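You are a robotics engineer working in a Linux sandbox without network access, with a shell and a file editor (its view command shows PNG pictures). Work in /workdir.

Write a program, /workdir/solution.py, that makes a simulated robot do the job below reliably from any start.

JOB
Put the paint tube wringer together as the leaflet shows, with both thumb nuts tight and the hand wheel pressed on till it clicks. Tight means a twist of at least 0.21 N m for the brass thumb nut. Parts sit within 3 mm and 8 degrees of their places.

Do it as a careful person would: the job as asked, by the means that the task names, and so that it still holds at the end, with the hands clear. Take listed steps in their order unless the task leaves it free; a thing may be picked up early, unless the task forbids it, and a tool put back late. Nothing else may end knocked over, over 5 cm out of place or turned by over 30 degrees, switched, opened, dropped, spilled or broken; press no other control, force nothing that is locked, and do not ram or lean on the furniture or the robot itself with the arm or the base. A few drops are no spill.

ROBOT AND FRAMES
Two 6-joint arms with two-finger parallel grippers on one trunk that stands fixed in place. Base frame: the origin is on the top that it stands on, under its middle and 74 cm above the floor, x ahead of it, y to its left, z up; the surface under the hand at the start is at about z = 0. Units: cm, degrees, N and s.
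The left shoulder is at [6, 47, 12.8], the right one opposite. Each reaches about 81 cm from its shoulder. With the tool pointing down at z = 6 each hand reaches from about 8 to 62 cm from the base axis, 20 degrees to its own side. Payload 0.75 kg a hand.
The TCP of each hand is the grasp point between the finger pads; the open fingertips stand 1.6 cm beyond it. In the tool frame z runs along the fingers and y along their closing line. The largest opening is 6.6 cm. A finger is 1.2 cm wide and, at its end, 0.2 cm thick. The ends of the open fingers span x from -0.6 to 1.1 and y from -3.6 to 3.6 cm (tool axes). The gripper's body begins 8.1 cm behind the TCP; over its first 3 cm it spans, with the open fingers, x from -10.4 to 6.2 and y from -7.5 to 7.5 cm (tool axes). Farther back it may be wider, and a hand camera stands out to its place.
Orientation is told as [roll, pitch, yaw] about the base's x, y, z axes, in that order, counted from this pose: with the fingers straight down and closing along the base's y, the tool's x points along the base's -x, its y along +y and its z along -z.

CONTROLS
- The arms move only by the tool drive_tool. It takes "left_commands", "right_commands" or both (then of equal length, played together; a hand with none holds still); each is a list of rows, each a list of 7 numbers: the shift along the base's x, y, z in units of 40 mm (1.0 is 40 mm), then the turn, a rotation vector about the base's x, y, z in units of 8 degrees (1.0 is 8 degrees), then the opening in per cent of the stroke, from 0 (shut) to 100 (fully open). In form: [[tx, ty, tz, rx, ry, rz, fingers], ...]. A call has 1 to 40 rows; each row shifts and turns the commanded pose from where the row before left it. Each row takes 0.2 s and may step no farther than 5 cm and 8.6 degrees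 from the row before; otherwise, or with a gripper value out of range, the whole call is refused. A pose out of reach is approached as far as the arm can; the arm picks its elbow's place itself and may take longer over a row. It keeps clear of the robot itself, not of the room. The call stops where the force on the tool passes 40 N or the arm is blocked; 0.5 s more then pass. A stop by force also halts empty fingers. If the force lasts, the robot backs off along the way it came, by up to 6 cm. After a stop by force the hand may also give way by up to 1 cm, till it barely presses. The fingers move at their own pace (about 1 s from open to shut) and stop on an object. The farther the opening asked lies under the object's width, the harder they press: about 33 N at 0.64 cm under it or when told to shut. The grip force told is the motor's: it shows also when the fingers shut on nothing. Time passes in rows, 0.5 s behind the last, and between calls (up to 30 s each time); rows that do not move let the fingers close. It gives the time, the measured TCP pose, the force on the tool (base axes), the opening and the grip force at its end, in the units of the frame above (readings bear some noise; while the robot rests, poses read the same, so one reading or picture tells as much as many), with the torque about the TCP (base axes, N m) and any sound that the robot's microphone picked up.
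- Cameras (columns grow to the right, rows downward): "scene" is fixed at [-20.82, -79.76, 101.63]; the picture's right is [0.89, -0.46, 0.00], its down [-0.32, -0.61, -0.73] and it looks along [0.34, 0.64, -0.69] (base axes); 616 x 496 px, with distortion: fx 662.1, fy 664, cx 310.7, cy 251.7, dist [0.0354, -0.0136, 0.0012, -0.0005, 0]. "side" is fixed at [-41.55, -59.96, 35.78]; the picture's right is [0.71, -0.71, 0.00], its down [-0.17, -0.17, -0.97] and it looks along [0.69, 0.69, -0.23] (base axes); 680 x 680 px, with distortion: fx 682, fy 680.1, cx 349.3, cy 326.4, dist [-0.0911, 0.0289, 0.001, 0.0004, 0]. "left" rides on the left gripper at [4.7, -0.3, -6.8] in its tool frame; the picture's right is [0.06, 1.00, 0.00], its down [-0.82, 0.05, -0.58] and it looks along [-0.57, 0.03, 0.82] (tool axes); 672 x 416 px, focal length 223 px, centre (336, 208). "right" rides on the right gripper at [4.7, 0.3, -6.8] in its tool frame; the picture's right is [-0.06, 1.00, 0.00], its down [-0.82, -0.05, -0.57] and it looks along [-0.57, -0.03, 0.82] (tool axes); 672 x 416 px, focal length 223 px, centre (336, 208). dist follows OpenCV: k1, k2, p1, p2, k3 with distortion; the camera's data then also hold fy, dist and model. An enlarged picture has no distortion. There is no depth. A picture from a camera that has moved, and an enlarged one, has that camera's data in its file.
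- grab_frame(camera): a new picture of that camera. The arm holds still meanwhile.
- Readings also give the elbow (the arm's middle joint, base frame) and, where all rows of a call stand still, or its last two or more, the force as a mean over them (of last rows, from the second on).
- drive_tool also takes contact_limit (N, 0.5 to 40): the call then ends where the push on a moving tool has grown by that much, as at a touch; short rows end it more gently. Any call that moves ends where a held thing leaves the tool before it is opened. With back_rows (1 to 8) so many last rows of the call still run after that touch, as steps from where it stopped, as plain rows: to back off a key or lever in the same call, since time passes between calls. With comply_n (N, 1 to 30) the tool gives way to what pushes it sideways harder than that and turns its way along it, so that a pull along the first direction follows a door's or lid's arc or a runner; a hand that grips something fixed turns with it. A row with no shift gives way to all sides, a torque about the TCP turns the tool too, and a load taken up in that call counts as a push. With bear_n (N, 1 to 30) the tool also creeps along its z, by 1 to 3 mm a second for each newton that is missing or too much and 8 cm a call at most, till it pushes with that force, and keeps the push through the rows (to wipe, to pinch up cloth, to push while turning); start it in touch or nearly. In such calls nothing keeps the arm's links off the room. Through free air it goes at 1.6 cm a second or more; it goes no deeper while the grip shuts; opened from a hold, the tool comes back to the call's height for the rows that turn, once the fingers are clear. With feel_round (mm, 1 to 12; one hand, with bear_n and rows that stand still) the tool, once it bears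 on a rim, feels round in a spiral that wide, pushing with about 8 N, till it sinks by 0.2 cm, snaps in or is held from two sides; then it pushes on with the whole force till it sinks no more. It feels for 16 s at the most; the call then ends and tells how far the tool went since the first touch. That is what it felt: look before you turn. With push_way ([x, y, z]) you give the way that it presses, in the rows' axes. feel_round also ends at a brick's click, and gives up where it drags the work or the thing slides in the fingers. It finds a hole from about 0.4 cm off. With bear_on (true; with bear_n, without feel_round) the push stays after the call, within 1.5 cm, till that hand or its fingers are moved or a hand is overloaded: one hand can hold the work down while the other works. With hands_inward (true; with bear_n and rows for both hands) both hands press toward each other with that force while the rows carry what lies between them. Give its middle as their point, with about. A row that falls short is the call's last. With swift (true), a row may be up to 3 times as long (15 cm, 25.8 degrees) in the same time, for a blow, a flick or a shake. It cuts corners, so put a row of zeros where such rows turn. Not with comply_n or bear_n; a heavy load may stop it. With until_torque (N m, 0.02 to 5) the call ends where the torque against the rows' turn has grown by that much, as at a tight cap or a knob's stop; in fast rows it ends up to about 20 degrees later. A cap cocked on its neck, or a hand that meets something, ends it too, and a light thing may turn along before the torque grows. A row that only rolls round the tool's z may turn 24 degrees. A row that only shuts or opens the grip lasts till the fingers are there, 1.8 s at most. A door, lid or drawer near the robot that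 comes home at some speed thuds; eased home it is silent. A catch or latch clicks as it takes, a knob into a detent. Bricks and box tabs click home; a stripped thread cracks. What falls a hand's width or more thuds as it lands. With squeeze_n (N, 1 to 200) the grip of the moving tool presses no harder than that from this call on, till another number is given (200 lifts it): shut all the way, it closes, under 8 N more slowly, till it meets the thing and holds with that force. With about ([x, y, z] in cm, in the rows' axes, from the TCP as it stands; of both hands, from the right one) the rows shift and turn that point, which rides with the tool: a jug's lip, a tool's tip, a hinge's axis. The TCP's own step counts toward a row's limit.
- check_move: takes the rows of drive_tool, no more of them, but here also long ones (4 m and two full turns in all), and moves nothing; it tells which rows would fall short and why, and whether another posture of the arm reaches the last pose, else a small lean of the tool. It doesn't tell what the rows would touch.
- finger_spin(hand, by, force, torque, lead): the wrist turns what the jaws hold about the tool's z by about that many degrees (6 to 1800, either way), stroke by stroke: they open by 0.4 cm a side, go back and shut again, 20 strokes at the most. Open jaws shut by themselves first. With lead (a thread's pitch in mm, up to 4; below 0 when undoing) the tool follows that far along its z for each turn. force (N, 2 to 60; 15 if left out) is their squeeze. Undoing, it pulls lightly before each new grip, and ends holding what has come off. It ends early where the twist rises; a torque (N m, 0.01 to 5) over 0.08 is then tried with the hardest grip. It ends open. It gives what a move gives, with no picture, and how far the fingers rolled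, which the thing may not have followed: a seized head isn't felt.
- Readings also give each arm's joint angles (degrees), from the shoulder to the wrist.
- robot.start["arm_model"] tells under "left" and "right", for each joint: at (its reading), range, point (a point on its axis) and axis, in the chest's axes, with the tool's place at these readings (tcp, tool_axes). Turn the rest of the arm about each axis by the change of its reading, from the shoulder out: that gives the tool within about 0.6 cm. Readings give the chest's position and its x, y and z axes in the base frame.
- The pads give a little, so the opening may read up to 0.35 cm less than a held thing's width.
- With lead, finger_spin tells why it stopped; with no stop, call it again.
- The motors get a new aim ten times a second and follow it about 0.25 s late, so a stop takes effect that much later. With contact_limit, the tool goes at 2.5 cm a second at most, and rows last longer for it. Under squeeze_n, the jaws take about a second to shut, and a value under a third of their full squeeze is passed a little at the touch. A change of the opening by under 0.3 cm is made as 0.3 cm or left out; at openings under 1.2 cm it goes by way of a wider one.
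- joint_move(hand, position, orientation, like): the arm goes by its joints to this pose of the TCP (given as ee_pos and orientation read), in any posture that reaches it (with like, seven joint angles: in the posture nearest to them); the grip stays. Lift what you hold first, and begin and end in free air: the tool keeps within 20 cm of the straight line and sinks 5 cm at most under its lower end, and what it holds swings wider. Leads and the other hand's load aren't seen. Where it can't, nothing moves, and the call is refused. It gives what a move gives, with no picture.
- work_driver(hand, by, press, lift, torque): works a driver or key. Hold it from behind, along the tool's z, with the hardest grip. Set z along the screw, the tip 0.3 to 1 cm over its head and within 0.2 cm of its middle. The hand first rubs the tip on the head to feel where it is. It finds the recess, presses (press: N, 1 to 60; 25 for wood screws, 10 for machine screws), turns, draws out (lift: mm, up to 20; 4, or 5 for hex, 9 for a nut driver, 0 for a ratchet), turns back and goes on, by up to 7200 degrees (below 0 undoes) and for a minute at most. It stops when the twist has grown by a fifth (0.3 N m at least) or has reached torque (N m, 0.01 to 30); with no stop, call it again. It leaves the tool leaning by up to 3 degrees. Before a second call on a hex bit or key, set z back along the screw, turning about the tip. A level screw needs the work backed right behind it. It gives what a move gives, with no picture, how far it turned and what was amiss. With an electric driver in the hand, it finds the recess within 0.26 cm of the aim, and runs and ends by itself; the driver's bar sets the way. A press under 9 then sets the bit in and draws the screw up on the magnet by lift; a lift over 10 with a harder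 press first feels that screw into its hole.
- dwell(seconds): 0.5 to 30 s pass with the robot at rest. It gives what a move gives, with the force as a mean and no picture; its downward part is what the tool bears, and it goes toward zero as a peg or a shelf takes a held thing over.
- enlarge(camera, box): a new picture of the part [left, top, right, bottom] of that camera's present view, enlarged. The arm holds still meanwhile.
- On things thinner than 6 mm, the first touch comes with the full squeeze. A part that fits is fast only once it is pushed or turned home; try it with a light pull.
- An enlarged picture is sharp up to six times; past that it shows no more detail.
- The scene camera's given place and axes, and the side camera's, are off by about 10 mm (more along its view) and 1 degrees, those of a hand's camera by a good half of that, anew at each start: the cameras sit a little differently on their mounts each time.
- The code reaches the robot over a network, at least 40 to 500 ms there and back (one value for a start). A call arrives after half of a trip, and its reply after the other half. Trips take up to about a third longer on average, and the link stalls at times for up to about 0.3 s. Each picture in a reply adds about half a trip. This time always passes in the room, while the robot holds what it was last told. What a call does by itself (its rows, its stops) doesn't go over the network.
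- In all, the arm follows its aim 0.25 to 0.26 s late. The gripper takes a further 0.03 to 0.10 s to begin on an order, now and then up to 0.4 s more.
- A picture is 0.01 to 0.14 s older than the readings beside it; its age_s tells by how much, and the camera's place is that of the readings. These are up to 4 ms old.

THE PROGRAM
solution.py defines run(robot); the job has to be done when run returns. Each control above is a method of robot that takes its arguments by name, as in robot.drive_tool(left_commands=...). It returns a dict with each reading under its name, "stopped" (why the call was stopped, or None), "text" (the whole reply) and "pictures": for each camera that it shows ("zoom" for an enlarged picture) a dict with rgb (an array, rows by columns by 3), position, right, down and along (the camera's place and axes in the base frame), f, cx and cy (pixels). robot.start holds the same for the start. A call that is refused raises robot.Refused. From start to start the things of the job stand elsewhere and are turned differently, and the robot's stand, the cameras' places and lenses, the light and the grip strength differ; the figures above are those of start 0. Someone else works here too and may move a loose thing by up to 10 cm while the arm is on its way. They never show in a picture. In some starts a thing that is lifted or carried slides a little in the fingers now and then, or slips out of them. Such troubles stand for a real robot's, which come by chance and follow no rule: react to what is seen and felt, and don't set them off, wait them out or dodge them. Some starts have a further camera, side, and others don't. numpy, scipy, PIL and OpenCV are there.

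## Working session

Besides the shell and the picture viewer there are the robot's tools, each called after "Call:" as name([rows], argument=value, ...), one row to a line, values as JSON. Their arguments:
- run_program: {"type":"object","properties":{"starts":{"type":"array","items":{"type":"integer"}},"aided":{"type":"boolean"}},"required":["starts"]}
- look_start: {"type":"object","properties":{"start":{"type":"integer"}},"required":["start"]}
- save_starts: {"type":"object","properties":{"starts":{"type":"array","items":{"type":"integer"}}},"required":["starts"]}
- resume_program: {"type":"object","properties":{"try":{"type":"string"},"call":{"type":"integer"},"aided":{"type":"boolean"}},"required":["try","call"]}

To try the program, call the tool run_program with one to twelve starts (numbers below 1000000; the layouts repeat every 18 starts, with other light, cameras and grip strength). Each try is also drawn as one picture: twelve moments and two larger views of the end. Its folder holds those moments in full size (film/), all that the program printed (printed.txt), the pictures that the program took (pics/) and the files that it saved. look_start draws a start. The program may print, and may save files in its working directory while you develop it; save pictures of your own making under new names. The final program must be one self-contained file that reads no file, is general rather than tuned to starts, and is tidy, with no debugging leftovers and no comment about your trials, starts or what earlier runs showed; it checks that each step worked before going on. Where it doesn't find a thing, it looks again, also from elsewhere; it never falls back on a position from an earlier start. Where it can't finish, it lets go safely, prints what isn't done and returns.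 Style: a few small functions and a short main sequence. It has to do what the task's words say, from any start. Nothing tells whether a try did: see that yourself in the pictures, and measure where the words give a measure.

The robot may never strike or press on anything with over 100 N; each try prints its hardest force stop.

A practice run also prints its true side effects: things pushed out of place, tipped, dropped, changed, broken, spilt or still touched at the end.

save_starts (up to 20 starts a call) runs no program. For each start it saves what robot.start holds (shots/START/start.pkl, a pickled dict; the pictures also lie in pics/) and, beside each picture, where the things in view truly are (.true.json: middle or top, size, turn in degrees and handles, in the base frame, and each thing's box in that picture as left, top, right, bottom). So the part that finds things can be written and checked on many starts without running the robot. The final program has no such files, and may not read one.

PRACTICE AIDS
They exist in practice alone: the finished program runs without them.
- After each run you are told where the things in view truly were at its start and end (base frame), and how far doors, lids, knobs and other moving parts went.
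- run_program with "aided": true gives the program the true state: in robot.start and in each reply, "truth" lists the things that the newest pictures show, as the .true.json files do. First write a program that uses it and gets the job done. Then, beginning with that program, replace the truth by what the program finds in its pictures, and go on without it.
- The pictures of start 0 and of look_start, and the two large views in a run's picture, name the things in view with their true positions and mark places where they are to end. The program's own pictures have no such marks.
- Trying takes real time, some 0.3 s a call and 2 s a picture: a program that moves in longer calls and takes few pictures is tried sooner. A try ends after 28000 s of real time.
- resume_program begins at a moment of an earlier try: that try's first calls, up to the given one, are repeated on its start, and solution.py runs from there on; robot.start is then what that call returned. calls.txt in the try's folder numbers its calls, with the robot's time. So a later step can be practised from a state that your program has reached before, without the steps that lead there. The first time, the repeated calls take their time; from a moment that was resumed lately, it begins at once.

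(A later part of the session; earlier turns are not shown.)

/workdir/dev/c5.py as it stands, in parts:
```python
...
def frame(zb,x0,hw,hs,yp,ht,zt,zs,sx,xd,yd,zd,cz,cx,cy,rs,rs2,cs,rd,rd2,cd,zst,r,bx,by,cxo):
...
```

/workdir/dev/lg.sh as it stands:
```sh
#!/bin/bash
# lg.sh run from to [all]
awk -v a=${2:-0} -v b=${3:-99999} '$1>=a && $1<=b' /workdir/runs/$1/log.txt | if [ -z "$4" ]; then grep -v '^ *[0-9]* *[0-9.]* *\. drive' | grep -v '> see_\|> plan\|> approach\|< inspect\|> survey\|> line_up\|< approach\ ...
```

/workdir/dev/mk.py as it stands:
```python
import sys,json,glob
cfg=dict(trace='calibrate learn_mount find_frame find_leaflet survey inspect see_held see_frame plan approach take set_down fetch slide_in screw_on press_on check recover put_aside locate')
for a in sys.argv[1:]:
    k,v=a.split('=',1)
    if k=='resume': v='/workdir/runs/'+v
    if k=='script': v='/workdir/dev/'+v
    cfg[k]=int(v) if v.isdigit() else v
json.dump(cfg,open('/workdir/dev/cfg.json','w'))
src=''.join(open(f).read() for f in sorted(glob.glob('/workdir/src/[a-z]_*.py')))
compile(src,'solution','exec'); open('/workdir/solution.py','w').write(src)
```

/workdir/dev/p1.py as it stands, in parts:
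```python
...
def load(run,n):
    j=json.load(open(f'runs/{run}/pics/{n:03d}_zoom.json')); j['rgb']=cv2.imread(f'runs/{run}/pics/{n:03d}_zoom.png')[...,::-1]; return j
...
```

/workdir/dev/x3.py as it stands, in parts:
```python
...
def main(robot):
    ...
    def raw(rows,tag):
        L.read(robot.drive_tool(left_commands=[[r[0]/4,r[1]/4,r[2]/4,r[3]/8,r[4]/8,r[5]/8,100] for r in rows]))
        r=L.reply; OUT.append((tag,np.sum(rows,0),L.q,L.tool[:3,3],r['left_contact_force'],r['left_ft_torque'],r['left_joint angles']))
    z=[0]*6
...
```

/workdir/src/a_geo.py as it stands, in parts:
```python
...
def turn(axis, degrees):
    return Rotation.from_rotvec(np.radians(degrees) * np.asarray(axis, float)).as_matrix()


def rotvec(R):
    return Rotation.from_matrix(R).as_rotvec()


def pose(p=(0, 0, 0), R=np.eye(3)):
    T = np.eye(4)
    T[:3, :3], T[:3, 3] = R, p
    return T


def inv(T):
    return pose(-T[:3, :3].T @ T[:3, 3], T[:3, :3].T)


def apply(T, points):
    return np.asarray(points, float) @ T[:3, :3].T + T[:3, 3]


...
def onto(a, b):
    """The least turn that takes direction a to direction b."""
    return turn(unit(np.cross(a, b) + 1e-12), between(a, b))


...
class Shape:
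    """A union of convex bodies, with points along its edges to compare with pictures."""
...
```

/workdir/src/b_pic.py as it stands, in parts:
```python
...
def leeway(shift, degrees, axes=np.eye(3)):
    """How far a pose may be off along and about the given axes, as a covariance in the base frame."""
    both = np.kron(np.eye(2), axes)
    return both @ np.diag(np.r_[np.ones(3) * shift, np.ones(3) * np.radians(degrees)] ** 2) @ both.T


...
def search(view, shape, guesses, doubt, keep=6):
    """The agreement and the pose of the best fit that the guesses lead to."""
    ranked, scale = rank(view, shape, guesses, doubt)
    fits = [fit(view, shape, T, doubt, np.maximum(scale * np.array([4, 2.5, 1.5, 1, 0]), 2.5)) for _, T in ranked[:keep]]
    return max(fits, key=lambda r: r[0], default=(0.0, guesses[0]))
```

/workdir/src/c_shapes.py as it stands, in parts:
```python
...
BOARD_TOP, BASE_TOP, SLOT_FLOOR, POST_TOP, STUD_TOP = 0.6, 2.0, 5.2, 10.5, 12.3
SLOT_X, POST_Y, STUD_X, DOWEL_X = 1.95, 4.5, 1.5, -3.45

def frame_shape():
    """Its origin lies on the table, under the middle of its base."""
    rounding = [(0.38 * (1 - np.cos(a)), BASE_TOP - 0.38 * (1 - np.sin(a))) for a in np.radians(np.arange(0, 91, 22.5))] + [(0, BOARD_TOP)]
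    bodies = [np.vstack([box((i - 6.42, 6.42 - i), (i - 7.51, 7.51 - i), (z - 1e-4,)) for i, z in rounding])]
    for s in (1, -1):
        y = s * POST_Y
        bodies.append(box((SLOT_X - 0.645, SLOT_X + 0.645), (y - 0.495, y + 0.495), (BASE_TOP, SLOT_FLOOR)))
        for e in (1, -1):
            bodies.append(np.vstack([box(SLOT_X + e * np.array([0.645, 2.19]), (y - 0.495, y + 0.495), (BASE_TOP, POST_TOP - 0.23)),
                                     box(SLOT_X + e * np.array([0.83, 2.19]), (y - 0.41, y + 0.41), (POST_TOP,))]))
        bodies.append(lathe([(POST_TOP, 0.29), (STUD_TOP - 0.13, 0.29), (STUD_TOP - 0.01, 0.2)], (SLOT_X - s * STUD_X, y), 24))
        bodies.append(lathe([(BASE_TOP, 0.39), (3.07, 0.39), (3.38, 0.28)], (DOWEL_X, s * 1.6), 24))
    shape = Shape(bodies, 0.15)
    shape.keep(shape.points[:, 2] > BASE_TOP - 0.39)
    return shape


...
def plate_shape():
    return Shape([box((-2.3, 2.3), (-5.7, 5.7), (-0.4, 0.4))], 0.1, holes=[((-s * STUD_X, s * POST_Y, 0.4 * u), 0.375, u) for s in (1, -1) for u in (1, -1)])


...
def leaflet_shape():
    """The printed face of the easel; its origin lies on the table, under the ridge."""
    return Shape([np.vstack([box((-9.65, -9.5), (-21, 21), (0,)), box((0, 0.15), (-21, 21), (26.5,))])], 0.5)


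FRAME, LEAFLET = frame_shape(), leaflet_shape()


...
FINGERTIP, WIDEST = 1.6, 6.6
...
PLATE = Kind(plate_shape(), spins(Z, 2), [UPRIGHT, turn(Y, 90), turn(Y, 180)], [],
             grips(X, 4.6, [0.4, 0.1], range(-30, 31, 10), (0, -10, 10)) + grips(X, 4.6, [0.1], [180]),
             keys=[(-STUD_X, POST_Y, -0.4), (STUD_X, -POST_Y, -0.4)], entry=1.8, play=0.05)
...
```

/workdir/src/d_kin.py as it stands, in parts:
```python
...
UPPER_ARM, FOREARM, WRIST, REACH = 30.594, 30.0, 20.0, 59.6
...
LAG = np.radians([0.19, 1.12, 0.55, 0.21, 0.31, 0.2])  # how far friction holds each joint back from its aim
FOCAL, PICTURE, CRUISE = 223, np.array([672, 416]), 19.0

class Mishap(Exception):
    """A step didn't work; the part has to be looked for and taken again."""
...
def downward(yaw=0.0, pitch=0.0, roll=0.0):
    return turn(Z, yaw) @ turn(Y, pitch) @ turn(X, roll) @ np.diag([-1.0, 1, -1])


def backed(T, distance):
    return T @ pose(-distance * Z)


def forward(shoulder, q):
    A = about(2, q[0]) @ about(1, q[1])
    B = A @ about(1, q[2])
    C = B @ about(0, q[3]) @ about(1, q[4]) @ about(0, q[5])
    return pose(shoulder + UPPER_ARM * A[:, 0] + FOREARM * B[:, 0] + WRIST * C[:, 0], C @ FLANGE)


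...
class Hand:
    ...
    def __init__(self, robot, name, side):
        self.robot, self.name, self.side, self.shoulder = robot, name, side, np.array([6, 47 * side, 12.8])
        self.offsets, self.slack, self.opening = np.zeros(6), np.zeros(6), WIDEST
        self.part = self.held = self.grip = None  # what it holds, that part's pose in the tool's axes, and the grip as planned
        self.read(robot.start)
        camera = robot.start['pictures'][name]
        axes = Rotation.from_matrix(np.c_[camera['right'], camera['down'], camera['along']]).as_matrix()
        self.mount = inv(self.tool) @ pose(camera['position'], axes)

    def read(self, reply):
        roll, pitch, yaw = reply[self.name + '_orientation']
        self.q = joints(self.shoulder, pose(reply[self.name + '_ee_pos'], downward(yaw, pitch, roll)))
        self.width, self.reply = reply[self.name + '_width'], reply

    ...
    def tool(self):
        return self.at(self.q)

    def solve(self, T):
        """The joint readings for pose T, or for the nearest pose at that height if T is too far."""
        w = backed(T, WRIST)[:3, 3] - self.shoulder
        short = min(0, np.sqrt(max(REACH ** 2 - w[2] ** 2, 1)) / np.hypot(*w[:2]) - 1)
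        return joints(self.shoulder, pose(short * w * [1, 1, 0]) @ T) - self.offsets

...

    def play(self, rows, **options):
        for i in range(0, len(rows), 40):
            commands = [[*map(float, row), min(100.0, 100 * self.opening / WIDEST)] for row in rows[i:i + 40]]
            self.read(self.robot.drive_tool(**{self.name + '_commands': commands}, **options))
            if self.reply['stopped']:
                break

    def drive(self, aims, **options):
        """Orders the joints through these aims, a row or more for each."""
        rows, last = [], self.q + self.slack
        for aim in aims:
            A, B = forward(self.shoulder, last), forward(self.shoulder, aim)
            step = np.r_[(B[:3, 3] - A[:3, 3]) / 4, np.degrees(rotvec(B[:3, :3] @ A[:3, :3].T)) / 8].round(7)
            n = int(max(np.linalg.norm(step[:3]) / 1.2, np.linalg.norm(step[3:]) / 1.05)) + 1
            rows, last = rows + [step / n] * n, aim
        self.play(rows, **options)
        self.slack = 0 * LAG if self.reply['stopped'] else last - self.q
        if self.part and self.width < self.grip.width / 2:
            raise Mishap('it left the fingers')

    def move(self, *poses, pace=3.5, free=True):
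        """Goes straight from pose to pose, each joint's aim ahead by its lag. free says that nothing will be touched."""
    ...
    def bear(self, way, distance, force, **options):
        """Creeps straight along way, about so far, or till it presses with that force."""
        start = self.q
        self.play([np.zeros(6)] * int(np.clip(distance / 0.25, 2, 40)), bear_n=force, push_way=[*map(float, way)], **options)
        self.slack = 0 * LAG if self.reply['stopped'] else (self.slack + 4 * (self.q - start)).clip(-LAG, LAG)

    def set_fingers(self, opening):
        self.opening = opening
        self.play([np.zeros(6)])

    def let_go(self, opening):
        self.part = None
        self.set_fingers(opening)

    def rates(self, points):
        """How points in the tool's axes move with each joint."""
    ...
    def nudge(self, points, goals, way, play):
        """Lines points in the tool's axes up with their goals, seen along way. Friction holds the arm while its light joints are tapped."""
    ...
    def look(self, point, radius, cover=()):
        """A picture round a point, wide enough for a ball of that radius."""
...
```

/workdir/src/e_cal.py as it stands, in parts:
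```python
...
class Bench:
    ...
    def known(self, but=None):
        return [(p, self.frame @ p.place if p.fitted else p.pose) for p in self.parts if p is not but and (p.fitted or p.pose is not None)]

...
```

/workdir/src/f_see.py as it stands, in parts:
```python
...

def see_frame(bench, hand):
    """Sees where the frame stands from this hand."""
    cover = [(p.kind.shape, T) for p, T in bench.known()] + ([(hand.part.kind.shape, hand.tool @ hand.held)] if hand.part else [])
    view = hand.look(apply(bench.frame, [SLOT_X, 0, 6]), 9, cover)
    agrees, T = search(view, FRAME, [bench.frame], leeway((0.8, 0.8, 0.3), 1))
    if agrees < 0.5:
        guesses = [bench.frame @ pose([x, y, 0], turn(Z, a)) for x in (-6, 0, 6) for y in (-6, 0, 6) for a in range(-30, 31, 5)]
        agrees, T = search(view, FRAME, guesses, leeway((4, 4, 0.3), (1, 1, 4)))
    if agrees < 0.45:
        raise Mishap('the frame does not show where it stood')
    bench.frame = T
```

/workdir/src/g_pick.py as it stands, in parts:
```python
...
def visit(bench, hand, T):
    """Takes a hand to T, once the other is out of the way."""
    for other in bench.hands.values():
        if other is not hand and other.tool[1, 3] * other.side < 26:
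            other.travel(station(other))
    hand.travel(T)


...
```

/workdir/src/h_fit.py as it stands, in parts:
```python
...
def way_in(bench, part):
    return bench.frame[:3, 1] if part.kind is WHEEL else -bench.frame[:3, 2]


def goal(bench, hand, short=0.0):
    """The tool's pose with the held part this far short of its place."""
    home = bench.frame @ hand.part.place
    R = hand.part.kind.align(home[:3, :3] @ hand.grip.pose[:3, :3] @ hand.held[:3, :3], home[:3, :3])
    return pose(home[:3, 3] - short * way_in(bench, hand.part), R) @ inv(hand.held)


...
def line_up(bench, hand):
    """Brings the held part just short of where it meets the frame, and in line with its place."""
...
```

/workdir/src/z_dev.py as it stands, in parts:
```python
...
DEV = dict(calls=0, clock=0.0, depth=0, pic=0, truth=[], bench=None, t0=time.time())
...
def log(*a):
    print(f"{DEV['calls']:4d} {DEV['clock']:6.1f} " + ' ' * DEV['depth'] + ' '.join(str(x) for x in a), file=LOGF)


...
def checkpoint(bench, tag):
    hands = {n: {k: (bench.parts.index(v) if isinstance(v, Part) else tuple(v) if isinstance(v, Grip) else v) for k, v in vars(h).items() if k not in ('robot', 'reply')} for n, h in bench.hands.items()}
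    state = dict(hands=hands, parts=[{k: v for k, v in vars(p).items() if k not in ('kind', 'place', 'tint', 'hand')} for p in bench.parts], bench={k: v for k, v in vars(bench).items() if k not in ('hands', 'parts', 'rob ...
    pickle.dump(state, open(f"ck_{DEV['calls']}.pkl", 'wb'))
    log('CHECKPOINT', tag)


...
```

```bash
cd /workdir && dev/lg.sh 025_start2 0 400 all | grep -v '\. drive\|see' | cut -c1-260
```

```text
 263 599.0 . joint_ l 0 {'hand': 'left', 'position': [26.427298185462778, 2.0582183036878683, 25.556143535824674], 'orientation': [-2.8708951887697514, 0.02288257648717193, -88.87247254149267], 'like': [88.1, 43.8, 0.0, 
 263 599.0 far want [ 23.61 -8.76 -22.42 1.08 31.81 97.71] err [ 0.22 -2.93 -0.6 -0.13 0. 0.28] pos err [-0.07 0.5 2.82] tau [ 0.41 -3.16 -1.82 -0.02 0.21 0. ] t 599.0
 264 600.1 . joint_ l 0 {'hand': 'left', 'position': [26.452858680138792, 1.5459496776568673, 19.736835301472077], 'orientation': [-4.3020040917583575, 3.2660069207244837, -88.40581238706028], 'like': [64.7, 38.0, 0.0, 3
 264 600.1 [0, 0, -3] want [ 0. -3.19 11.63 -0. -8.44 -0.01] err [-0.08 -2.76 0.19 0.07 -0.23 -0.05] pos err [-0.15 0.21 2.31] tau [ 0.06 -2.82 0.4 -0.03 -0.16 -0.01] t 1.1
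 265 601.1 . joint_ l 0 {'hand': 'left', 'position': [26.9032625555006, 1.339972441980123, 17.42978844861755], 'orientation': [-5.49258803588712, 5.787105067078851, -88.51521035594216], 'like': [64.7, 37.6, 0.0, 44.3, 2.
 265 601.1 [0.3, 0, 0] want [ 0.3 0.43 -0.77 0.04 0.34 0.3 ] err [ 0.16 -0.19 -1.14 0.02 0.34 0.21] pos err [ 0.21 -0.1 0.72] tau [ 0.08 1.18 -0.98 0.03 0.2 0.03] t 1.0
 266 602.0 . joint_ l 0 {'hand': 'left', 'position': [26.682630890017222, 1.7376415087537098, 16.70876709025046], 'orientation': [-5.901793378604437, 6.692894129575006, -88.46568967983603], 'like': [64.5, 38.3, 0.0, 44.4
 266 602.0 [0, 0.3, 0] want [ 0.14 -0.91 1.61 0.02 -0.7 0.14] err [ 0.15 -1.23 0.47 -0.04 -0.32 0.08] pos err [0.06 0.14 0.83] tau [ 0.23 0.23 1.01 0.04 -0.13 0.03] t 0.9
 267 602.9 . joint_ l 0 {'hand': 'left', 'position': [26.61723986988846, 1.5991081321728213, 15.579948618465746], 'orientation': [-6.303085430555587, 7.6994933039859, -88.5686513860586], 'like': [64.5, 38.4, 0.0, 45.9, 2
 267 602.9 [0, 0, -0.3] want [ 0. -0.09 0.74 -0. -0.65 -0. ] err [-0.03 -0.63 0.17 0.02 -0.21 -0.01] pos err [-0.02 -0. 0.46] tau [-0.75 1.25 0.06 -0.02 0.11 0.05] t 0.9
 268 603.8 . joint_ l 0 {'hand': 'left', 'position': [26.538978508159264, 1.6000090637885092, 15.120162306344486], 'orientation': [-6.602133214631828, 8.304424012490744, -88.59523103018583], 'like': [64.5, 39.0, 0.0, 46.
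 268 603.8 [-0.1, 0, 0] want [-0.1 -0.14 0.24 -0.02 -0.11 -0.1 ] err [-0.08 -0.55 0.07 -0.05 -0.06 -0.16] pos err [-0.09 -0.02 0.44] tau [-0.13 1.73 0.45 -0.02 0.17 0.01] t 0.9
 269 604.7 . joint_ l 0 {'hand': 'left', 'position': [26.632448163812846, 1.5207549386374755, 14.680419195864822], 'orientation': [-6.7998872431538775, 8.802121786925271, -88.7116281557041], 'like': [64.5, 39.5, 0.0, 46.
 269 604.7 [0, -0.1, 0] want [-0.04 0.3 -0.53 -0.01 0.24 -0.05] err [-0.01 -0.39 -0.67 -0.05 0.21 0.04] pos err [ 0.03 -0.12 0.66] tau [ 0.15 1.37 -0.6 0.02 0.12 -0.01] t 0.9
 270 605.5 . joint_ l 0 {'hand': 'left', 'position': [26.60000000000001, 1.640000000000002, 14.020000000000003], 'orientation': [-7.099999999999997, 9.600000000000014, -88.7], 'like': [64.5, 40.2, 0.0, 46.7, 2.7, 104.9, 
 270 605.5 [0, 0, 0] want [ 0. 0. -0. 0. 0. 0.] err [-0.02 -0.38 -0.08 -0. 0.01 -0.09] pos err [-0.01 -0.02 0.37] tau [-0.27 1.69 1.05 -0.02 0.02 0.02] t 0.8
 271 606.5 . joint_ l 0 {'hand': 'left', 'position': [26.63064775952683, 1.6669297539970334, 15.65021517211827], 'orientation': [-7.281071244898522, 10.002726953332683, -89.0081569213673], 'like': [64.5, 40.6, 0.0, 46.6,
 271 606.5 [0, 0, 2] want [ 0. 0.6 -4.92 0. 4.32 0.01] err [ 0.02 -0.38 -0.97 -0.02 0.27 0.09] pos err [ 0.08 -0.14 0.78] tau [-0.34 0.7 -1.26 -0.02 0.19 -0.01] t 1.0
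 272 609.0 . joint_ l 0 {'hand': 'left', 'position': [26.55, 1.8099999999999956, 14.869999999999994], 'orientation': [-4.339491703848464, -12.690025192033898, 145.37762254484], 'like': [64.5, 41.4, 0.0, 42.9, 2.7, 108.8,
 272 609.0 roll want [ 0. 0. 0. 0. 0. 126.85] err [-0.17 -0.29 -1.02 0.12 0.4 0.45] pos err [-0.03 -0.18 0.73] tau [-0.14 0.84 -1.27 0.05 0.18 -0.02] t 2.5
 272 609.0 roll REFUSED it found no way there; nothing moved
 273 610.0 . joint_ l 0 {'hand': 'left', 'position': [26.580000000000002, 1.9899999999999873, 14.139999999999972], 'orientation': [-4.691679837130527, -13.537403896237597, 145.63662590769624], 'like': [64.4, 41.8, 0.0, 4
 273 610.0 roll want [0. 0. 0. 0. 0. 0.45] err [ 0.05 -0.25 -0.43 -0.03 0.36 0.04] pos err [0.03 0.01 0.44] tau [-0.18 0.92 0.77 0.06 -0.04 -0. ] t 1.0
 287 629.6 nudge [ 0.13 -0.04 -0. ] -> [ 0.03 0.04 -0. ] 7 calls
 288 630.5 . joint_ l 0 {'hand': 'left', 'position': [27.300000000000004, -0.09000000000001201, 15.419999999999987], 'orientation': [-2.900000000000004, 0.0, -88.1], 'like': [64.6, 35.1, 0.0, 52.1, 2.7, 94.0, -23.3116395
 288 630.5 stay want [0. 0. 0. 0. 0. 0.] err [-0.06 -0.4 0.08 0.02 -0.13 -0.05] pos err [-0.04 -0.02 0.32] tau [ 0.28 0.71 0.49 0.01 -0.07 0.01] t 0.9
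 289 633.6 bear 5 [ 0.01 -0. 1.75] [ 0.1 -0.2 -0. ] -> [-0.04 0.08 0.7 ] [ 0.1 -0.2 -0. ] F [1.78, -3.81, 9.71] 
 289 633.6 [ 0.01 3.78 2.52 0.01 -0.39 0.02]
 290 634.6 [-0.1 2.86 2.27 -0.01 -0.21 -0.01]
 291 635.5 . joint_ l 0 {'hand': 'left', 'position': [27.309999999999995, -0.07000000000000406, 13.689999999999998], 'orientation': [-3.0000000000000044, 0.30000000000001953, -88.0], 'like': [64.6, 35.3, 0.0, 55.1, 2.6, 
 291 635.5 stay want [0. 0. 0. 0. 0. 0.] err [-0.04 -0.35 -0.15 0.02 0.05 -0.04] pos err [-0.01 -0.04 0.39] tau [ 0.07 1.59 0.62 0.02 0.12 -0.03] t 0.9
 292 638.6 . joint_ l 0 {'hand': 'left', 'position': [27.319999999999997, -0.029999999999993088, 13.300000000000018], 'orientation': [3.25920362497905, -0.3274107279392295, 85.40400408913662], 'like': [64.6, 35.6, 0.0, 5
 292 638.6 back want [ 0. 0. 0. 0. 0. -173.39] err [ 0.01 -0.35 -0.1 -0.06 -0.33 -0.48] pos err [ 0.05 -0.14 0.36] tau [-0.82 2.75 1.27 0.01 -0.07 -0.09] t 3.1
 294 643.9 . joint_ l 0 {'hand': 'left', 'position': [27.280000000000005, 0.039999999999999536, 12.949999999999992], 'orientation': [1.2223885024539425, -3.5618829973029635, 145.44617842466656], 'like': [64.5, 35.9, 0.0,
 294 643.9 fwd want [ 0. 0. 0. 0. 0. 299.64] err [ 0.9 1.59 -4.08 1.68 2.78 29.43] pos err [1.5 0.08 0.66] tau [ 0.9 -0.79 1.43 -0.1 -0.15 -0.01] t 4.2
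 295 643.9 [([28.7, -0.5, 12.6], -28.0, 0), ([33.4, 2.7, 6.5], 177.0, 0)]
 295 643.9 END real 118
```

```bash
cd /workdir && cat > dev/k1.py <<'E'
import pickle,sys,glob,os
exec(''.join(open(f).read() for f in sorted(glob.glob('/workdir/src/[a-d]_*.py'))))
np.set_printoptions(precision=2,suppress=True,linewidth=200)
def tau(sh,q,F,tq):
    T=backed(forward(sh,q),WRIST); J=[]
    for e in np.eye(6):
        U=backed(forward(sh,q+1e-5*e),WRIST); J.append(np.r_[(U[:3,3]-T[:3,3])/100, rotvec(U[:3,:3]@T[:3,:3].T)]/1e-5)
    return -np.array(J)@np.r_[F,tq]
for run in sys.argv[1:]:
    if not os.path.exists(f'{run}/data.pkl'): continue
    D=pickle.load(open(f'{run}/data.pkl','rb'))[0]
    for name,side in (('left',1),('right',-1)):
        sh=np.array([6,47*side,12.8]); out=[]
        E=[d for d in D if d['hand']==name and len(d['aims'])>3]
        if len(E)<8: continue
        t=np.array([tau(sh,d['q'],d['F'],d['tq']) for d in E])
        s=np.array([np.sign(d['aims'][-1]-d['aims'][-3])*(abs(d['aims'][-1]-d['aims'][-3])>0.01) for d in E])
        for j in range(6):
            a,b=t[s[:,j]>0,j],t[s[:,j]<0,j]
            out.append(f'{j}: {np.median(a):5.2f} {np.median(b):5.2f} ({np.median(abs(a-np.median(a))):.2f})')
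        print(run[5:],name[0],len(E),' | '.join(out))
E
python3 dev/k1.py runs/021_* runs/022_* 2>/dev/null
```

```text
021_start0 r 9 0:   nan   nan (nan) | 1:   nan   nan (nan) | 2:   nan   nan (nan) | 3:   nan   nan (nan) | 4:   nan   nan (nan) | 5:   nan   nan (nan)
021_start10 l 8 0:   nan   nan (nan) | 1:   nan   nan (nan) | 2:   nan   nan (nan) | 3:   nan   nan (nan) | 4:   nan   nan (nan) | 5:   nan   nan (nan)
021_start10 r 10 0:   nan   nan (nan) | 1:   nan   nan (nan) | 2:   nan   nan (nan) | 3:   nan   nan (nan) | 4:   nan   nan (nan) | 5:   nan   nan (nan)
021_start14 r 9 0:   nan   nan (nan) | 1:   nan   nan (nan) | 2:   nan   nan (nan) | 3:   nan   nan (nan) | 4:   nan   nan (nan) | 5:   nan   nan (nan)
021_start2 r 10 0:   nan   nan (nan) | 1:   nan   nan (nan) | 2:   nan   nan (nan) | 3:   nan   nan (nan) | 4:   nan   nan (nan) | 5:   nan   nan (nan)
021_start3 l 15 0:   nan   nan (nan) | 1:   nan   nan (nan) | 2:   nan   nan (nan) | 3:   nan   nan (nan) | 4:   nan   nan (nan) | 5:   nan   nan (nan)
021_start3 r 16 0:   nan   nan (nan) | 1:   nan   nan (nan) | 2:   nan   nan (nan) | 3:   nan   nan (nan) | 4:   nan   nan (nan) | 5:   nan   nan (nan)
021_start4 l 11 0:   nan   nan (nan) | 1:   nan   nan (nan) | 2:   nan   nan (nan) | 3:   nan   nan (nan) | 4:   nan   nan (nan) | 5:   nan   nan (nan)
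021_start4 r 13 0:   nan   nan (nan) | 1:   nan   nan (nan) | 2:   nan   nan (nan) | 3:   nan   nan (nan) | 4:   nan   nan (nan) | 5:   nan   nan (nan)
021_start6 r 9 0:   nan   nan (nan) | 1:   nan   nan (nan) | 2:   nan   nan (nan) | 3:   nan   nan (nan) | 4:   nan   nan (nan) | 5:   nan   nan (nan)
021_start9 r 9 0:   nan   nan (nan) | 1:   nan   nan (nan) | 2:   nan   nan (nan) | 3:   nan   nan (nan) | 4:   nan   nan (nan) | 5:   nan   nan (nan)
022_start0 l 67 0:   nan   nan (nan) | 1:  1.18 -2.71 (0.22) | 2:  1.08 -1.65 (0.13) | 3:  0.10   nan (0.00) | 4:  0.23 -0.23 (0.01) | 5:   nan   nan (nan)
022_start0 r 25 0:   nan   nan (nan) | 1:  0.97 -1.71 (0.12) | 2:  1.07 -1.61 (0.03) | 3:   nan   nan (nan) | 4:  0.24 -0.25 (0.02) | 5:   nan   nan (nan)
022_start2 l 68 0:  0.22   nan (0.00) | 1:  1.00 -2.53 (0.19) | 2:  1.11 -1.55 (0.21) | 3:  0.11 -0.07 (0.00) | 4:  0.19 -0.20 (0.01) | 5:  0.02 -0.02 (0.00)
022_start2 r 26 0:   nan   nan (nan) | 1:  0.84 -1.53 (0.10) | 2:  1.11 -1.46 (0.18) | 3:   nan   nan (nan) | 4:  0.28 -0.26 (0.01) | 5:   nan   nan (nan)
```

```bash
cd /workdir && cat > dev/e1.py <<'E'
hand=bench.hands['left']; kind=hand.part.kind; part=hand.part
K=np.degrees([1.7,1.7,1.7,.55,.55,.17]); C=np.array([0,-.7,-.25,0,0,0])
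def torques():
    r=hand.reply; T=backed(forward(hand.shoulder,hand.q),WRIST); out=[]
    for e in np.eye(6):
        U=backed(forward(hand.shoulder,hand.q+1e-5*e),WRIST)
        out.append(-((U[:3,3]-T[:3,3])/100@r['left_contact_force']+rotvec(U[:3,:3]@T[:3,:3].T)@r['left_ft_torque'])/1e-5)
    return np.array(out)
def rep(tag):
    P=inv(bench.frame@part.place)@hand.tool
    log(tag,'off',P[:3,3],'tilt',np.degrees(P[:2,2]),'q',np.degrees(hand.q),'slack',np.degrees(hand.slack),'felt',np.degrees((torques()-C)/K))
O=np.zeros(6)
visit(bench, hand, goal(bench, hand, kind.entry + 2)); rep('there')
hand.play([O]); rep('still'); hand.play([O]); rep('still')
for sag in (0,1.65):
    hand.slack=(torques()-C)/K; hand.drive([hand.q]); hand.play([O]); rep('neutral')
    z=forward(hand.shoulder,hand.q+hand.slack-np.radians([0,sag,sag/4,0,0,0]))[:3,2]
    for to in (-160,-80,0,80,160,-160,160,20):
        d=to-np.degrees(hand.q[5]); n=int(abs(d)/23.5)+1
        hand.play([np.r_[0,0,0,z*d/n/8]]*n+[O]); rep('roll')
E
python3 dev/mk.py resume=022_start2/ck_262.pkl script=e1.py
```

```text
(no output)
```

Call:
resume_program(try="022_start2", call=262, aided=true)

```text
start 2: the program ran to its end; ended at 646 s after 23 calls; force stops 0; side effects: wringer nut is still touched; picture: runs/026_start2/film.png
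truly, at the start (base frame, cm): brass roller middle [20.0, 23.2, 2.4], turned -56.0 degrees; steel roller middle [26.5, 24.0, 2.4], turned -58.0 degrees; white spacer block middle [28.2, -10.9, 1.3], turned 5.0 degrees; red pressure block middle [22.3, -33.0, 0.7], turned -173.0 degrees; white spacer block middle [24.3, 15.7, 1.3], turned 107.0 degrees; red pressure block middle [7.2, -23.2, 0.7], turned -146.0 degrees; bridge plate middle [34.5, 24.0, 1.8], turned -90.0 degrees; tube bed middle [37.8, 11.4, 3.0], turned -95.0 degrees; brass thumb nut middle [6.7, -7.9, 0.7], turned -59.0 degrees; brass thumb nut middle [25.7, -28.0, 0.8], turned -71.0 degrees; hand wheel middle [36.2, -20.3, 2.1], turned -85.0 degrees; wringer frame middle [24.0, 4.0, 6.5], turned -90.0 degrees; wringer board middle [28.0, 4.0, 1.3], turned -90.0 degrees; wringer leaflet middle [54.3, 2.4, 13.3], turned -84.0 degrees; saucer leaflet middle [57.9, 51.5, 13.3], turned -90.0 degrees
truly, at the end (base frame, cm): brass roller middle [25.9, 3.3, 5.8], turned 0.0 degrees; steel roller middle [25.9, 4.0, 8.4], turned 1.0 degrees; white spacer block middle [25.9, 8.6, 7.1], turned 91.0 degrees; red pressure block middle [25.8, 8.6, 9.7], turned -89.0 degrees; white spacer block middle [26.0, -0.5, 7.1], turned -89.0 degrees; red pressure block middle [25.9, -0.5, 9.7], turned 91.0 degrees; bridge plate middle [25.8, 4.2, 10.9], turned -90.0 degrees; tube bed middle [37.8, 11.4, 3.0], turned -95.0 degrees; brass thumb nut middle [27.7, -0.5, 14.6], turned -130.0 degrees; brass thumb nut middle [25.7, -28.0, 0.8], turned -71.0 degrees; hand wheel middle [36.2, -20.3, 2.1], turned -85.0 degrees; wringer frame middle [23.9, 4.1, 6.5], turned -90.0 degrees; wringer board middle [28.0, 4.0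, 1.3], turned -90.0 degrees; wringer leaflet middle [54.3, 2.4, 13.3], turned -84.0 degrees
```

```bash
cd /workdir && dev/lg.sh 026_start2 0 400 all | grep -v '\. drive\|see' | cut -c1-260
```

```text
 263 602.8 there off [ 0.11 -0.23 4.54] tilt [-3.27 2.07] q [-63.76 -40.11 32.29 -5.05 101.14 23.66] slack [-0.19 -1.12 0.55 0.21 -0.31 0.2 ] felt [ 0.28 -1.6 0.19 0.12 -0.34 -0.04]
 264 603.7 still off [ 0.11 -0.21 4.55] tilt [-3.27 2.08] q [-63.75 -40.17 32.38 -5.05 101.12 23.67] slack [-0.19 -1.12 0.55 0.21 -0.31 0.2 ] felt [ 0.03 -1.55 0.23 0.15 -0.35 0.07]
 265 604.5 still off [ 0.11 -0.2 4.56] tilt [-3.27 2.08] q [-63.75 -40.19 32.4 -5.04 101.11 23.67] slack [-0.19 -1.12 0.55 0.21 -0.31 0.2 ] felt [ 0.09 -1.51 0.14 0.1 -0.39 -0.03]
 267 606.2 neutral off [ 0.11 -0.05 4.03] tilt [-3.47 2.47] q [-63.67 -40.34 33.7 -5.05 100.41 23.7 ] slack [-0.08 0.14 -1.29 0.01 0.71 -0.03] felt [ 0.18 -0.35 0.06 -0.15 -0.13 0.18]
 268 608.7 roll off [-0.08 0.03 5.02] tilt [-4. 4.15] q [ -63.9 -38.18 27.99 -4.9 105.7 -160.2 ] slack [-0.08 0.14 -1.29 0.01 0.71 -0.03] felt [ 0.19 1.05 -0. -0.07 -0.07 -0.02]
 269 610.5 roll off [ 0.22 -0.06 4. ] tilt [-3.29 4.41] q [-63.93 -38.08 29.76 -4.1 103.78 -80.52] slack [-0.08 0.14 -1.29 0.01 0.71 -0.03] felt [ 0.06 -0.18 0.63 0.12 -0.34 -0.02]
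 270 612.1 roll off [ 0.07 -0.09 3.22] tilt [-3.6 3.95] q [-63.92 -38.93 32.8 -4.57 101.29 0.39] slack [-0.08 0.14 -1.29 0.01 0.71 -0.03] felt [-0.11 -1.41 0.35 -0.07 -0.39 0. ]
 271 613.8 roll off [ 0.02 -0.06 3.61] tilt [-4.93 3.33] q [-63.41 -38.98 32.17 -6.03 101.99 79.97] slack [-0.08 0.14 -1.29 0.01 0.71 -0.03] felt [-0.13 -0.58 -0.79 -0.21 0.39 0.34]
 272 615.5 roll off [0.02 0.12 5.01] tilt [-4.83 3.67] q [-63.41 -38.49 28.6 -5.83 105.32 160.1 ] slack [-0.08 0.14 -1.29 0.01 0.71 -0.03] felt [-0.05 0.94 -0.49 0.1 0.33 0.15]
 273 619.2 roll off [-0.04 0.04 4.94] tilt [-4.1 4.5] q [ -63.88 -37.7 27.3 -4.84 106.28 -159.71] slack [-0.08 0.14 -1.29 0.01 0.71 -0.03] felt [ 0.34 0.64 -0.31 -0.18 -0.01 0.06]
 274 622.8 roll off [0.09 0.05 4.97] tilt [-4.99 3.48] q [-63.29 -38.29 28.31 -6.06 105.32 159.75] slack [-0.08 0.14 -1.29 0.01 0.71 -0.03] felt [-0.01 1.17 -0.42 -0.05 0.37 0.01]
 275 624.9 roll off [ 0.32 -0.07 3.18] tilt [-3.92 3.52] q [-63.49 -38.96 32.91 -5.01 100.96 20.71] slack [-0.08 0.14 -1.29 0.01 0.71 -0.03] felt [-0.38 -1.33 0.39 0.01 -0.37 -0.25]
 277 626.6 neutral off [0.32 0.06 3.46] tilt [-4.05 3.66] q [-63.41 -39.03 32.52 -5.07 101.62 20.32] slack [-0.05 0.03 0.42 0.03 -0.74 0.42] felt [ 0.41 0.16 -0.59 -0.12 0.24 -0.09]
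 278 629.1 roll off [0.49 0.07 2.4 ] tilt [-4.04 3.45] q [ -63.21 -39.4 35.21 -5.11 99.11 -159.57] slack [-0.05 0.03 0.42 0.03 -0.74 0.42] felt [-0.19 -0.89 0.28 0.11 -0.12 -0.17]
 279 630.8 roll off [0.29 0.15 2.6 ] tilt [-4.65 3.63] q [-63.19 -39.4 34.87 -5.6 99.87 -80.26] slack [-0.05 0.03 0.42 0.03 -0.74 0.42] felt [ 0.13 -0.17 -0.64 -0.18 0.44 0.32]
 280 632.4 roll off [0.35 0.22 3.57] tilt [-4.36 3.42] q [-63.17 -39.57 33.28 -5.43 101.32 -0.24] slack [-0.05 0.03 0.42 0.03 -0.74 0.42] felt [-0.22 0.53 -0.69 0.11 0.39 -0.03]
 281 634.1 roll off [0.56 0.21 3.43] tilt [-3.53 3.65] q [-63.29 -39.47 33.35 -4.58 101. 79.61] slack [-0.05 0.03 0.42 0.03 -0.74 0.42] felt [-0.12 0.09 -0.36 0.15 0.23 0.07]
 282 635.8 roll off [0.58 0.07 2.81] tilt [-3.4 3.49] q [-63.35 -39.44 34.48 -4.52 99.65 160.44] slack [-0.05 0.03 0.42 0.03 -0.74 0.42] felt [ 0.06 -0.59 0.54 -0.11 -0.39 0.07]
 283 639.5 roll off [0.48 0.01 2.38] tilt [-3.72 3.28] q [ -63.33 -39.57 35.52 -4.91 98.67 -159.62] slack [-0.05 0.03 0.42 0.03 -0.74 0.42] felt [ 0.05 -1.29 -0.02 0.1 -0.01 -0.14]
 284 643.2 roll off [0.57 0.06 3.02] tilt [-3.15 3.25] q [-63.41 -39.73 34.57 -4.4 99.53 159.5 ] slack [-0.05 0.03 0.42 0.03 -0.74 0.42] felt [-0.05 -0.39 0.49 0.08 -0.32 0.18]
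 285 645.5 roll off [0.31 0.13 4. ] tilt [-3.72 3.2 ] q [-63.42 -39.74 32.72 -4.96 101.57 20.44] slack [-0.05 0.03 0.42 0.03 -0.74 0.42] felt [ 0. 0.54 0.06 -0.08 -0.35 -0.18]
 285 645.5 END real 103
```

```bash
cd /workdir && cat > dev/e1.py <<'E'
hand=bench.hands['left']; kind=hand.part.kind; part=hand.part
def rep(tag):
    P=inv(bench.frame@part.place)@hand.tool
    log(tag,'off',P[:3,3],'tilt',np.degrees(P[:2,2]),'q',np.degrees(hand.q))
O=np.zeros(6)
visit(bench, hand, goal(bench, hand, kind.entry + 4)); rep('there')
for rows in ([[0,0,0,0,0,0,0]],[[20,0,0,0,0,0,0]]):
    log(robot._r.check_move(left_commands=rows))
def rolls(z,tos):
    for to in tos:
        d=to-np.degrees(hand.q[5]); n=int(abs(d)/23.5)+1
        hand.play([np.r_[0,0,0,z*d/n/8]]*n+[O]); rep('roll')
T=forward(hand.shoulder,hand.q); rpy=Rotation.from_matrix(T[:3,:3]@np.diag([-1.,1,-1])).as_euler('xyz',degrees=True)
hand.read(robot.joint_move(hand='left',position=[*map(float,T[:3,3])],orientation=[*map(float,rpy)])); rep('jm')
hand.play([O]); rep('still')
rolls(T[:3,2],(-160,-80,0,80,160,-160,160,20))
z=T[:3,2]
hand.play([np.r_[0,0,0,z]]*6,until_torque=0.02); rep('ut')
hand.play([O]); rep('still')
rolls(z,(-160,20))
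hand.play([np.r_[0,0,0.2,0,0,0]]*3,contact_limit=0.5); rep('cl')
z=forward(hand.shoulder,hand.q)[:3,2]
hand.play([O]); rep('still')
rolls(z,(-160,20))
E
python3 dev/mk.py resume=022_start2/ck_262.pkl script=e1.py
```

```text
(no output)
```

Call:
resume_program(try="022_start2", call=262, aided=true)

```text
start 2: the program ran to its end; ended at 640 s after 21 calls; force stops 0; side effects: wringer nut is still touched; picture: runs/027_start2/film.png
truly, at the start (base frame, cm): brass roller middle [20.0, 23.2, 2.4], turned -56.0 degrees; steel roller middle [26.5, 24.0, 2.4], turned -58.0 degrees; white spacer block middle [28.2, -10.9, 1.3], turned 5.0 degrees; red pressure block middle [22.3, -33.0, 0.7], turned -173.0 degrees; white spacer block middle [24.3, 15.7, 1.3], turned 107.0 degrees; red pressure block middle [7.2, -23.2, 0.7], turned -146.0 degrees; bridge plate middle [34.5, 24.0, 1.8], turned -90.0 degrees; tube bed middle [37.8, 11.4, 3.0], turned -95.0 degrees; brass thumb nut middle [6.7, -7.9, 0.7], turned -59.0 degrees; brass thumb nut middle [25.7, -28.0, 0.8], turned -71.0 degrees; hand wheel middle [36.2, -20.3, 2.1], turned -85.0 degrees; wringer frame middle [24.0, 4.0, 6.5], turned -90.0 degrees; wringer board middle [28.0, 4.0, 1.3], turned -90.0 degrees; wringer leaflet middle [54.3, 2.4, 13.3], turned -84.0 degrees; saucer leaflet middle [57.9, 51.5, 13.3], turned -90.0 degrees
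truly, at the end (base frame, cm): brass roller middle [25.9, 3.3, 5.8], turned 0.0 degrees; steel roller middle [25.9, 4.0, 8.4], turned 1.0 degrees; white spacer block middle [25.9, 8.6, 7.1], turned 91.0 degrees; red pressure block middle [25.8, 8.6, 9.7], turned -89.0 degrees; white spacer block middle [26.0, -0.5, 7.1], turned -89.0 degrees; red pressure block middle [25.9, -0.5, 9.7], turned 91.0 degrees; bridge plate middle [25.8, 4.2, 10.9], turned -90.0 degrees; tube bed middle [37.8, 11.4, 3.0], turned -95.0 degrees; brass thumb nut middle [27.5, -0.8, 14.1], turned -130.0 degrees; brass thumb nut middle [25.7, -28.0, 0.8], turned -71.0 degrees; hand wheel middle [36.2, -20.3, 2.1], turned -85.0 degrees; wringer frame middle [23.9, 4.1, 6.5], turned -90.0 degrees; wringer board middle [28.0, 4.0, 1.3], turned -90.0 degrees; wringer leaflet middle [54.3, 2.4, 13.3], turned -84.0 degrees
```

```bash
cd /workdir && cut -c1-500 runs/027_start2/log.txt | grep -v '\. drive.*\]  $'
```

```text
 263  602.9 there off [ 0.15 -0.22  6.26] tilt [-3.52  2.54] q [-63.71 -38.17  25.48  -5.13 106.54  23.32]
 263  602.9 {'stopped': None, 'text': 'every row is in reach', 'every row is in reach': '', 'truth': [{'name': 'brass roller', 'centre': [25.9, 3.3, 5.8], 'size': [2.5, 2.5, 12.9], 'yaw': 0.0, 'tilt': 90, 'foot_top_z': [4.3, 7.3]}, {'name': 'steel roller', 'centre': [25.9, 4.0, 8.4], 'size': [2.5, 2.5, 11.2], 'yaw': 1.0, 'tilt': 90, 'foot_top_z': [7.1, 9.6]}, {'name': 'white spacer block', 'centre': [25.9, 8.6, 7.1], 'size': [1.7, 2.1, 1.4], 'yaw': 91.0, 'tilt': 1, 'foot_top_z': [6.4, 7.8]}, {'n
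 263  602.9 {'stopped': None, 'text': 'left hand would fall short: row 1 (row 1: the arm is stretched; short by 76.3 cm and 0.0 degrees; no clear posture reaches the last pose from here)', 'left hand would fall short': 'row 1 (row 1: the arm is stretched; short by 76.3 cm and 0.0 degrees; no clear posture reaches the last pose from here)', 'truth': [{'name': 'brass roller', 'centre': [25.9, 3.3, 5.8], 'size': [2.5, 2.5, 12.9], 'yaw': 0.0, 'tilt': 90, 'foot_top_z': [4.3, 7.3]}, {'name': 'steel ro
 264  604.1 . joint_ l 0 {'hand': 'left', 'position': [27.480000000000008, -0.34000000000001257, 18.419999999999952], 'orientation': [-6.100000000000002, 1.4999999999999958, -88.39999999999999]} [27.48 -0.21 17.7 ] w 2.62 F [-8.7 17.  -6.9] tq [-0.2, -0.08, 0.02]  
 264  604.1 jm off [ 0.15 -0.09  5.54] tilt [-3.82  3.54] q [-63.7  -37.83  26.31  -4.97 106.41  23.36]
 265  605.0 still off [ 0.15 -0.1   5.54] tilt [-3.82  3.54] q [-63.7  -37.79  26.24  -4.97 106.44  23.35]
 266  607.5 roll off [ 0.17 -0.22  5.12] tilt [-3.97  3.69] q [ -63.71  -37.38   26.32   -5.05  106.14 -159.77]
 267  609.1 roll off [ 0.12 -0.1   5.22] tilt [-4.02  3.92] q [-63.72 -37.51  26.38  -5.   106.44 -80.6 ]
 268  611.0 roll off [ 0.13 -0.11  5.46] tilt [-4.02  3.76] q [-63.69 -37.45  25.8   -5.07 106.83   0.13]
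 269  612.7 roll off [ 0.2  -0.16  5.42] tilt [-3.89  3.6 ] q [-63.67 -37.46  25.88  -5.02 106.56  80.11]
 270  614.4 roll off [ 0.17 -0.19  5.24] tilt [-3.99  3.63] q [-63.68 -37.46  26.22  -5.09 106.28 159.94]
 271  618.0 roll off [ 0.21 -0.24  5.28] tilt [-3.86  3.62] q [ -63.71  -37.26   25.77   -4.98  106.46 -159.57]
 272  621.7 roll off [ 0.1  -0.11  5.41] tilt [-4.08  3.78] q [-63.7  -37.49  25.96  -5.12 106.74 159.38]
 273  623.8 roll off [ 0.18 -0.15  5.04] tilt [-3.98  4.01] q [-63.72 -37.27  26.28  -4.92 106.37  20.43]
 274  626.4 ut off [ 0.2  -0.21  4.82] tilt [-4.02  3.87] q [-63.69 -37.3   26.77  -5.01 105.81  67.92]
 275  627.3 still off [ 0.2  -0.21  4.82] tilt [-4.01  3.89] q [-63.7  -37.29  26.74  -5.   105.83  68.01]
 276  630.2 roll off [ 0.16 -0.24  5.44] tilt [-3.95  3.52] q [ -63.7   -37.26   25.48   -5.11  106.71 -159.52]
 277  632.8 roll off [ 0.19 -0.28  4.94] tilt [-4.1   3.82] q [-63.69 -36.99  25.98  -5.12 106.28  19.72]
 278  633.8 . drive_ l 3 {'contact_limit': 0.5} [27.53 -0.43 17.16] w 2.62 F [  4.9 -11.3   5.2] tq [0.23, 0.06, 0.02] stopped in row 1 (left hand): the force on the tool changed by as much as was asked; the commanded pose now lies on the row's line, as far along as the tool got stopped in row 1 (left hand): the force on the tool changed by as much as was asked; the commanded pose now lies on the row's line, as far along as the tool got
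 278  633.8 cl off [ 0.19 -0.31  5.  ] tilt [-4.    3.73] q [-63.72 -37.01  25.89  -5.06 106.26  19.7 ]
 279  634.6 still off [ 0.19 -0.3   4.98] tilt [-4.    3.73] q [-63.73 -37.09  26.06  -5.06 106.16  19.71]
 280  637.1 roll off [ 0.02 -0.33  5.24] tilt [-4.99  5.75] q [ -63.87  -33.28   18.64   -5.23  112.03 -159.84]
 281  639.6 roll off [ 0.19 -0.33  3.5 ] tilt [-4.45  5.13] q [-63.8  -35.95  26.94  -4.89 105.61  19.98]
 281  639.6 END real 81
```

```bash
cd /workdir && python3 - <<'E'
import re
def sub(f,a,b):
    s=open(f).read(); assert s.count(a)==1,(f,a,s.count(a)); open(f,'w').write(s.replace(a,b))
f='src/d_kin.py'
sub(f,"FOCAL, PICTURE, CRUISE","STIFFNESS, IDLE_TORQUE = np.degrees([1.7, 1.7, 1.7, 0.55, 0.55, 0.17]), np.array([0, -0.7, -0.25, 0, 0, 0])  # N m a radian, N m\nFOCAL, PICTURE, CRUISE")
sub(f,"""        self.read(robot.start)
""","""        self.read(robot.start)
        self.order = self.tool[:3, :3]  # the tool's turn as last ordered
""")
sub(f,"""    def play(self, rows, **options):
""","""    def play(self, rows, **options):
        for row in rows:
            self.order = Rotation.from_rotvec(8 * row[3:], degrees=True).as_matrix() @ self.order
""")
sub(f,"""    def drive(self, aims, **options):""",'''    def sense(self):
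        """Tells from the motors' torques how far the joints' aims lie beyond them."""
        force, torque = np.array(self.reply[self.name + '_contact_force']), np.array(self.reply[self.name + '_ft_torque'])
        here, *moved = [backed(forward(self.shoulder, self.q + 1e-5 * e), WRIST) for e in np.eye(7, 6, -1)]
        work = np.array([force @ (T - here)[:3, 3] / 100 + torque @ rotvec(T[:3, :3] @ here[:3, :3].T) for T in moved])
        self.slack = (-work / 1e-5 - IDLE_TORQUE) / STIFFNESS

    def anchor(self):
        """Orders the present pose anew, so that the ordered turn is known exactly."""
        place = dict(position=self.reply[self.name + '_ee_pos'], orientation=self.reply[self.name + '_orientation'])
        self.read(self.robot.joint_move(hand=self.name, **place))
        self.order = downward(*place['orientation'][::-1])
        self.sense()

    def roll(self, to, step=23.5, **options):
        """Rolls the wrist alone to this angle. Gives the torque against it."""
        angle = to - np.degrees(self.q[5])
        n = int(abs(angle) / step) + 1
        self.play([np.r_[0, 0, 0, self.order[:, 2] * angle / n / 8]] * n, **options)
        return -np.sign(angle) * self.tool[:3, 2] @ self.reply[self.name + '_ft_torque']

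    def drive(self, aims, **options):''')
sub(f,"""        self.part = None
        self.set_fingers(opening)
""","""        self.part = None
        self.set_fingers(opening)
        self.sense()
""")
f='src/c_shapes.py'
sub(f,"def frame_shape():","def frame_shape(*more):")
sub(f,"shape = Shape(bodies, 0.15)","shape = Shape([*bodies, *more], 0.15)")
sub(f,"FRAME, LEAFLET = frame_shape(), leaflet_shape()","FRAME, LEAFLET = frame_shape(), leaflet_shape()\nBRIDGED_FRAME = frame_shape(plate_shape().corners + [SLOT_X, 0, POST_TOP + 0.4])")
f='src/f_see.py'
s=open(f).read(); i=s.index('def see_frame')
open(f,'w').write(s[:i]+'''def see_frame(bench, hand):
    """Sees where the frame stands from this hand."""
    shape = BRIDGED_FRAME if any(p.fitted and p.kind is PLATE for p in bench.parts) else FRAME
    cover = [(p.kind.shape, T) for p, T in bench.known() if not (p.fitted and p.kind is PLATE)]
    cover += [(hand.part.kind.shape, hand.tool @ hand.held)] if hand.part else []
    view = hand.look(apply(bench.frame, [SLOT_X, 0, 6]), 9, cover)
    agrees, T = search(view, shape, [bench.frame], leeway((0.8, 0.8, 0.3), 1))
    if agrees < 0.5:
        guesses = [bench.frame @ pose([x, y, 0], turn(Z, a)) for x in (-6, 0, 6) for y in (-6, 0, 6) for a in range(-30, 31, 5)]
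        agrees, T = search(view, shape, guesses, leeway((4, 4, 0.3), (1, 1, 4)))
    if agrees < 0.45:
        raise Mishap('the frame does not show where it stood')
    bench.frame = T
''')
E
cat > dev/e1.py <<'E'
hand=bench.hands['left']; kind=hand.part.kind; part=hand.part; hand.order=np.eye(3)
visit(bench, hand, goal(bench, hand, kind.entry + 4))
def rep(tag):
    P=inv(bench.frame@part.place)@hand.tool
    log(tag,'off',P[:3,3],'tilt',np.degrees(P[:2,2]),'q5',round(np.degrees(hand.q[5]),1),[ (t['centre'],t.get('yaw'),t.get('tilt')) for t in DEV['truth'] if 'nut' in t['name'] and t['centre'][2]>5 or 'frame' in t['name']])
hand.anchor()
line_up(bench, hand); rep('LINED')
way=way_in(bench,part)
hand.nudge(apply(hand.held, kind.keys), apply(pose([0.2,0,0])@goal(bench, hand) @ hand.held, kind.keys), way, kind.play)
hand.bear(way,2,6,feel_round=3); rep('BORNE'); log(hand.reply['text'][-300:])
axis=(hand.tool@hand.held)[:3,3]; seat=(bench.frame@part.place)[:3,3]
tip=axis+way*((seat-axis)@way-FINGERTIP)
def target(): return pose(tip,onto(hand.tool[:3,2],way)@hand.tool[:3,:3])
hand.play([np.zeros(6)],squeeze_n=20)
for i in range(12):
    t=hand.roll(160,until_torque=0.15); rep(f'FWD {t:.2f}')
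    if hand.reply['stopped']: break
    hand.let_go(4); hand.drive([hand.solve(target())]); rep('open')
    hand.roll(-160); rep('BACK')
    if abs((hand.tool[:3,3]-tip)@way)>0.3: hand.sense(); hand.move(target()); rep('corr')
    hand.set_fingers(0)
checkpoint(bench,'tight')
hand.play([np.zeros(6)],squeeze_n=200)
for i in range(3):
    t=hand.roll(np.degrees(hand.q[5])+3,step=1); rep(f'more {t:.2f}')
    if t>0.4: break
hand.look(apply(hand.tool,Z),3); rep('END')
E
python3 dev/mk.py resume=022_start2/ck_262.pkl script=e1.py
```

```text
(no output)
```

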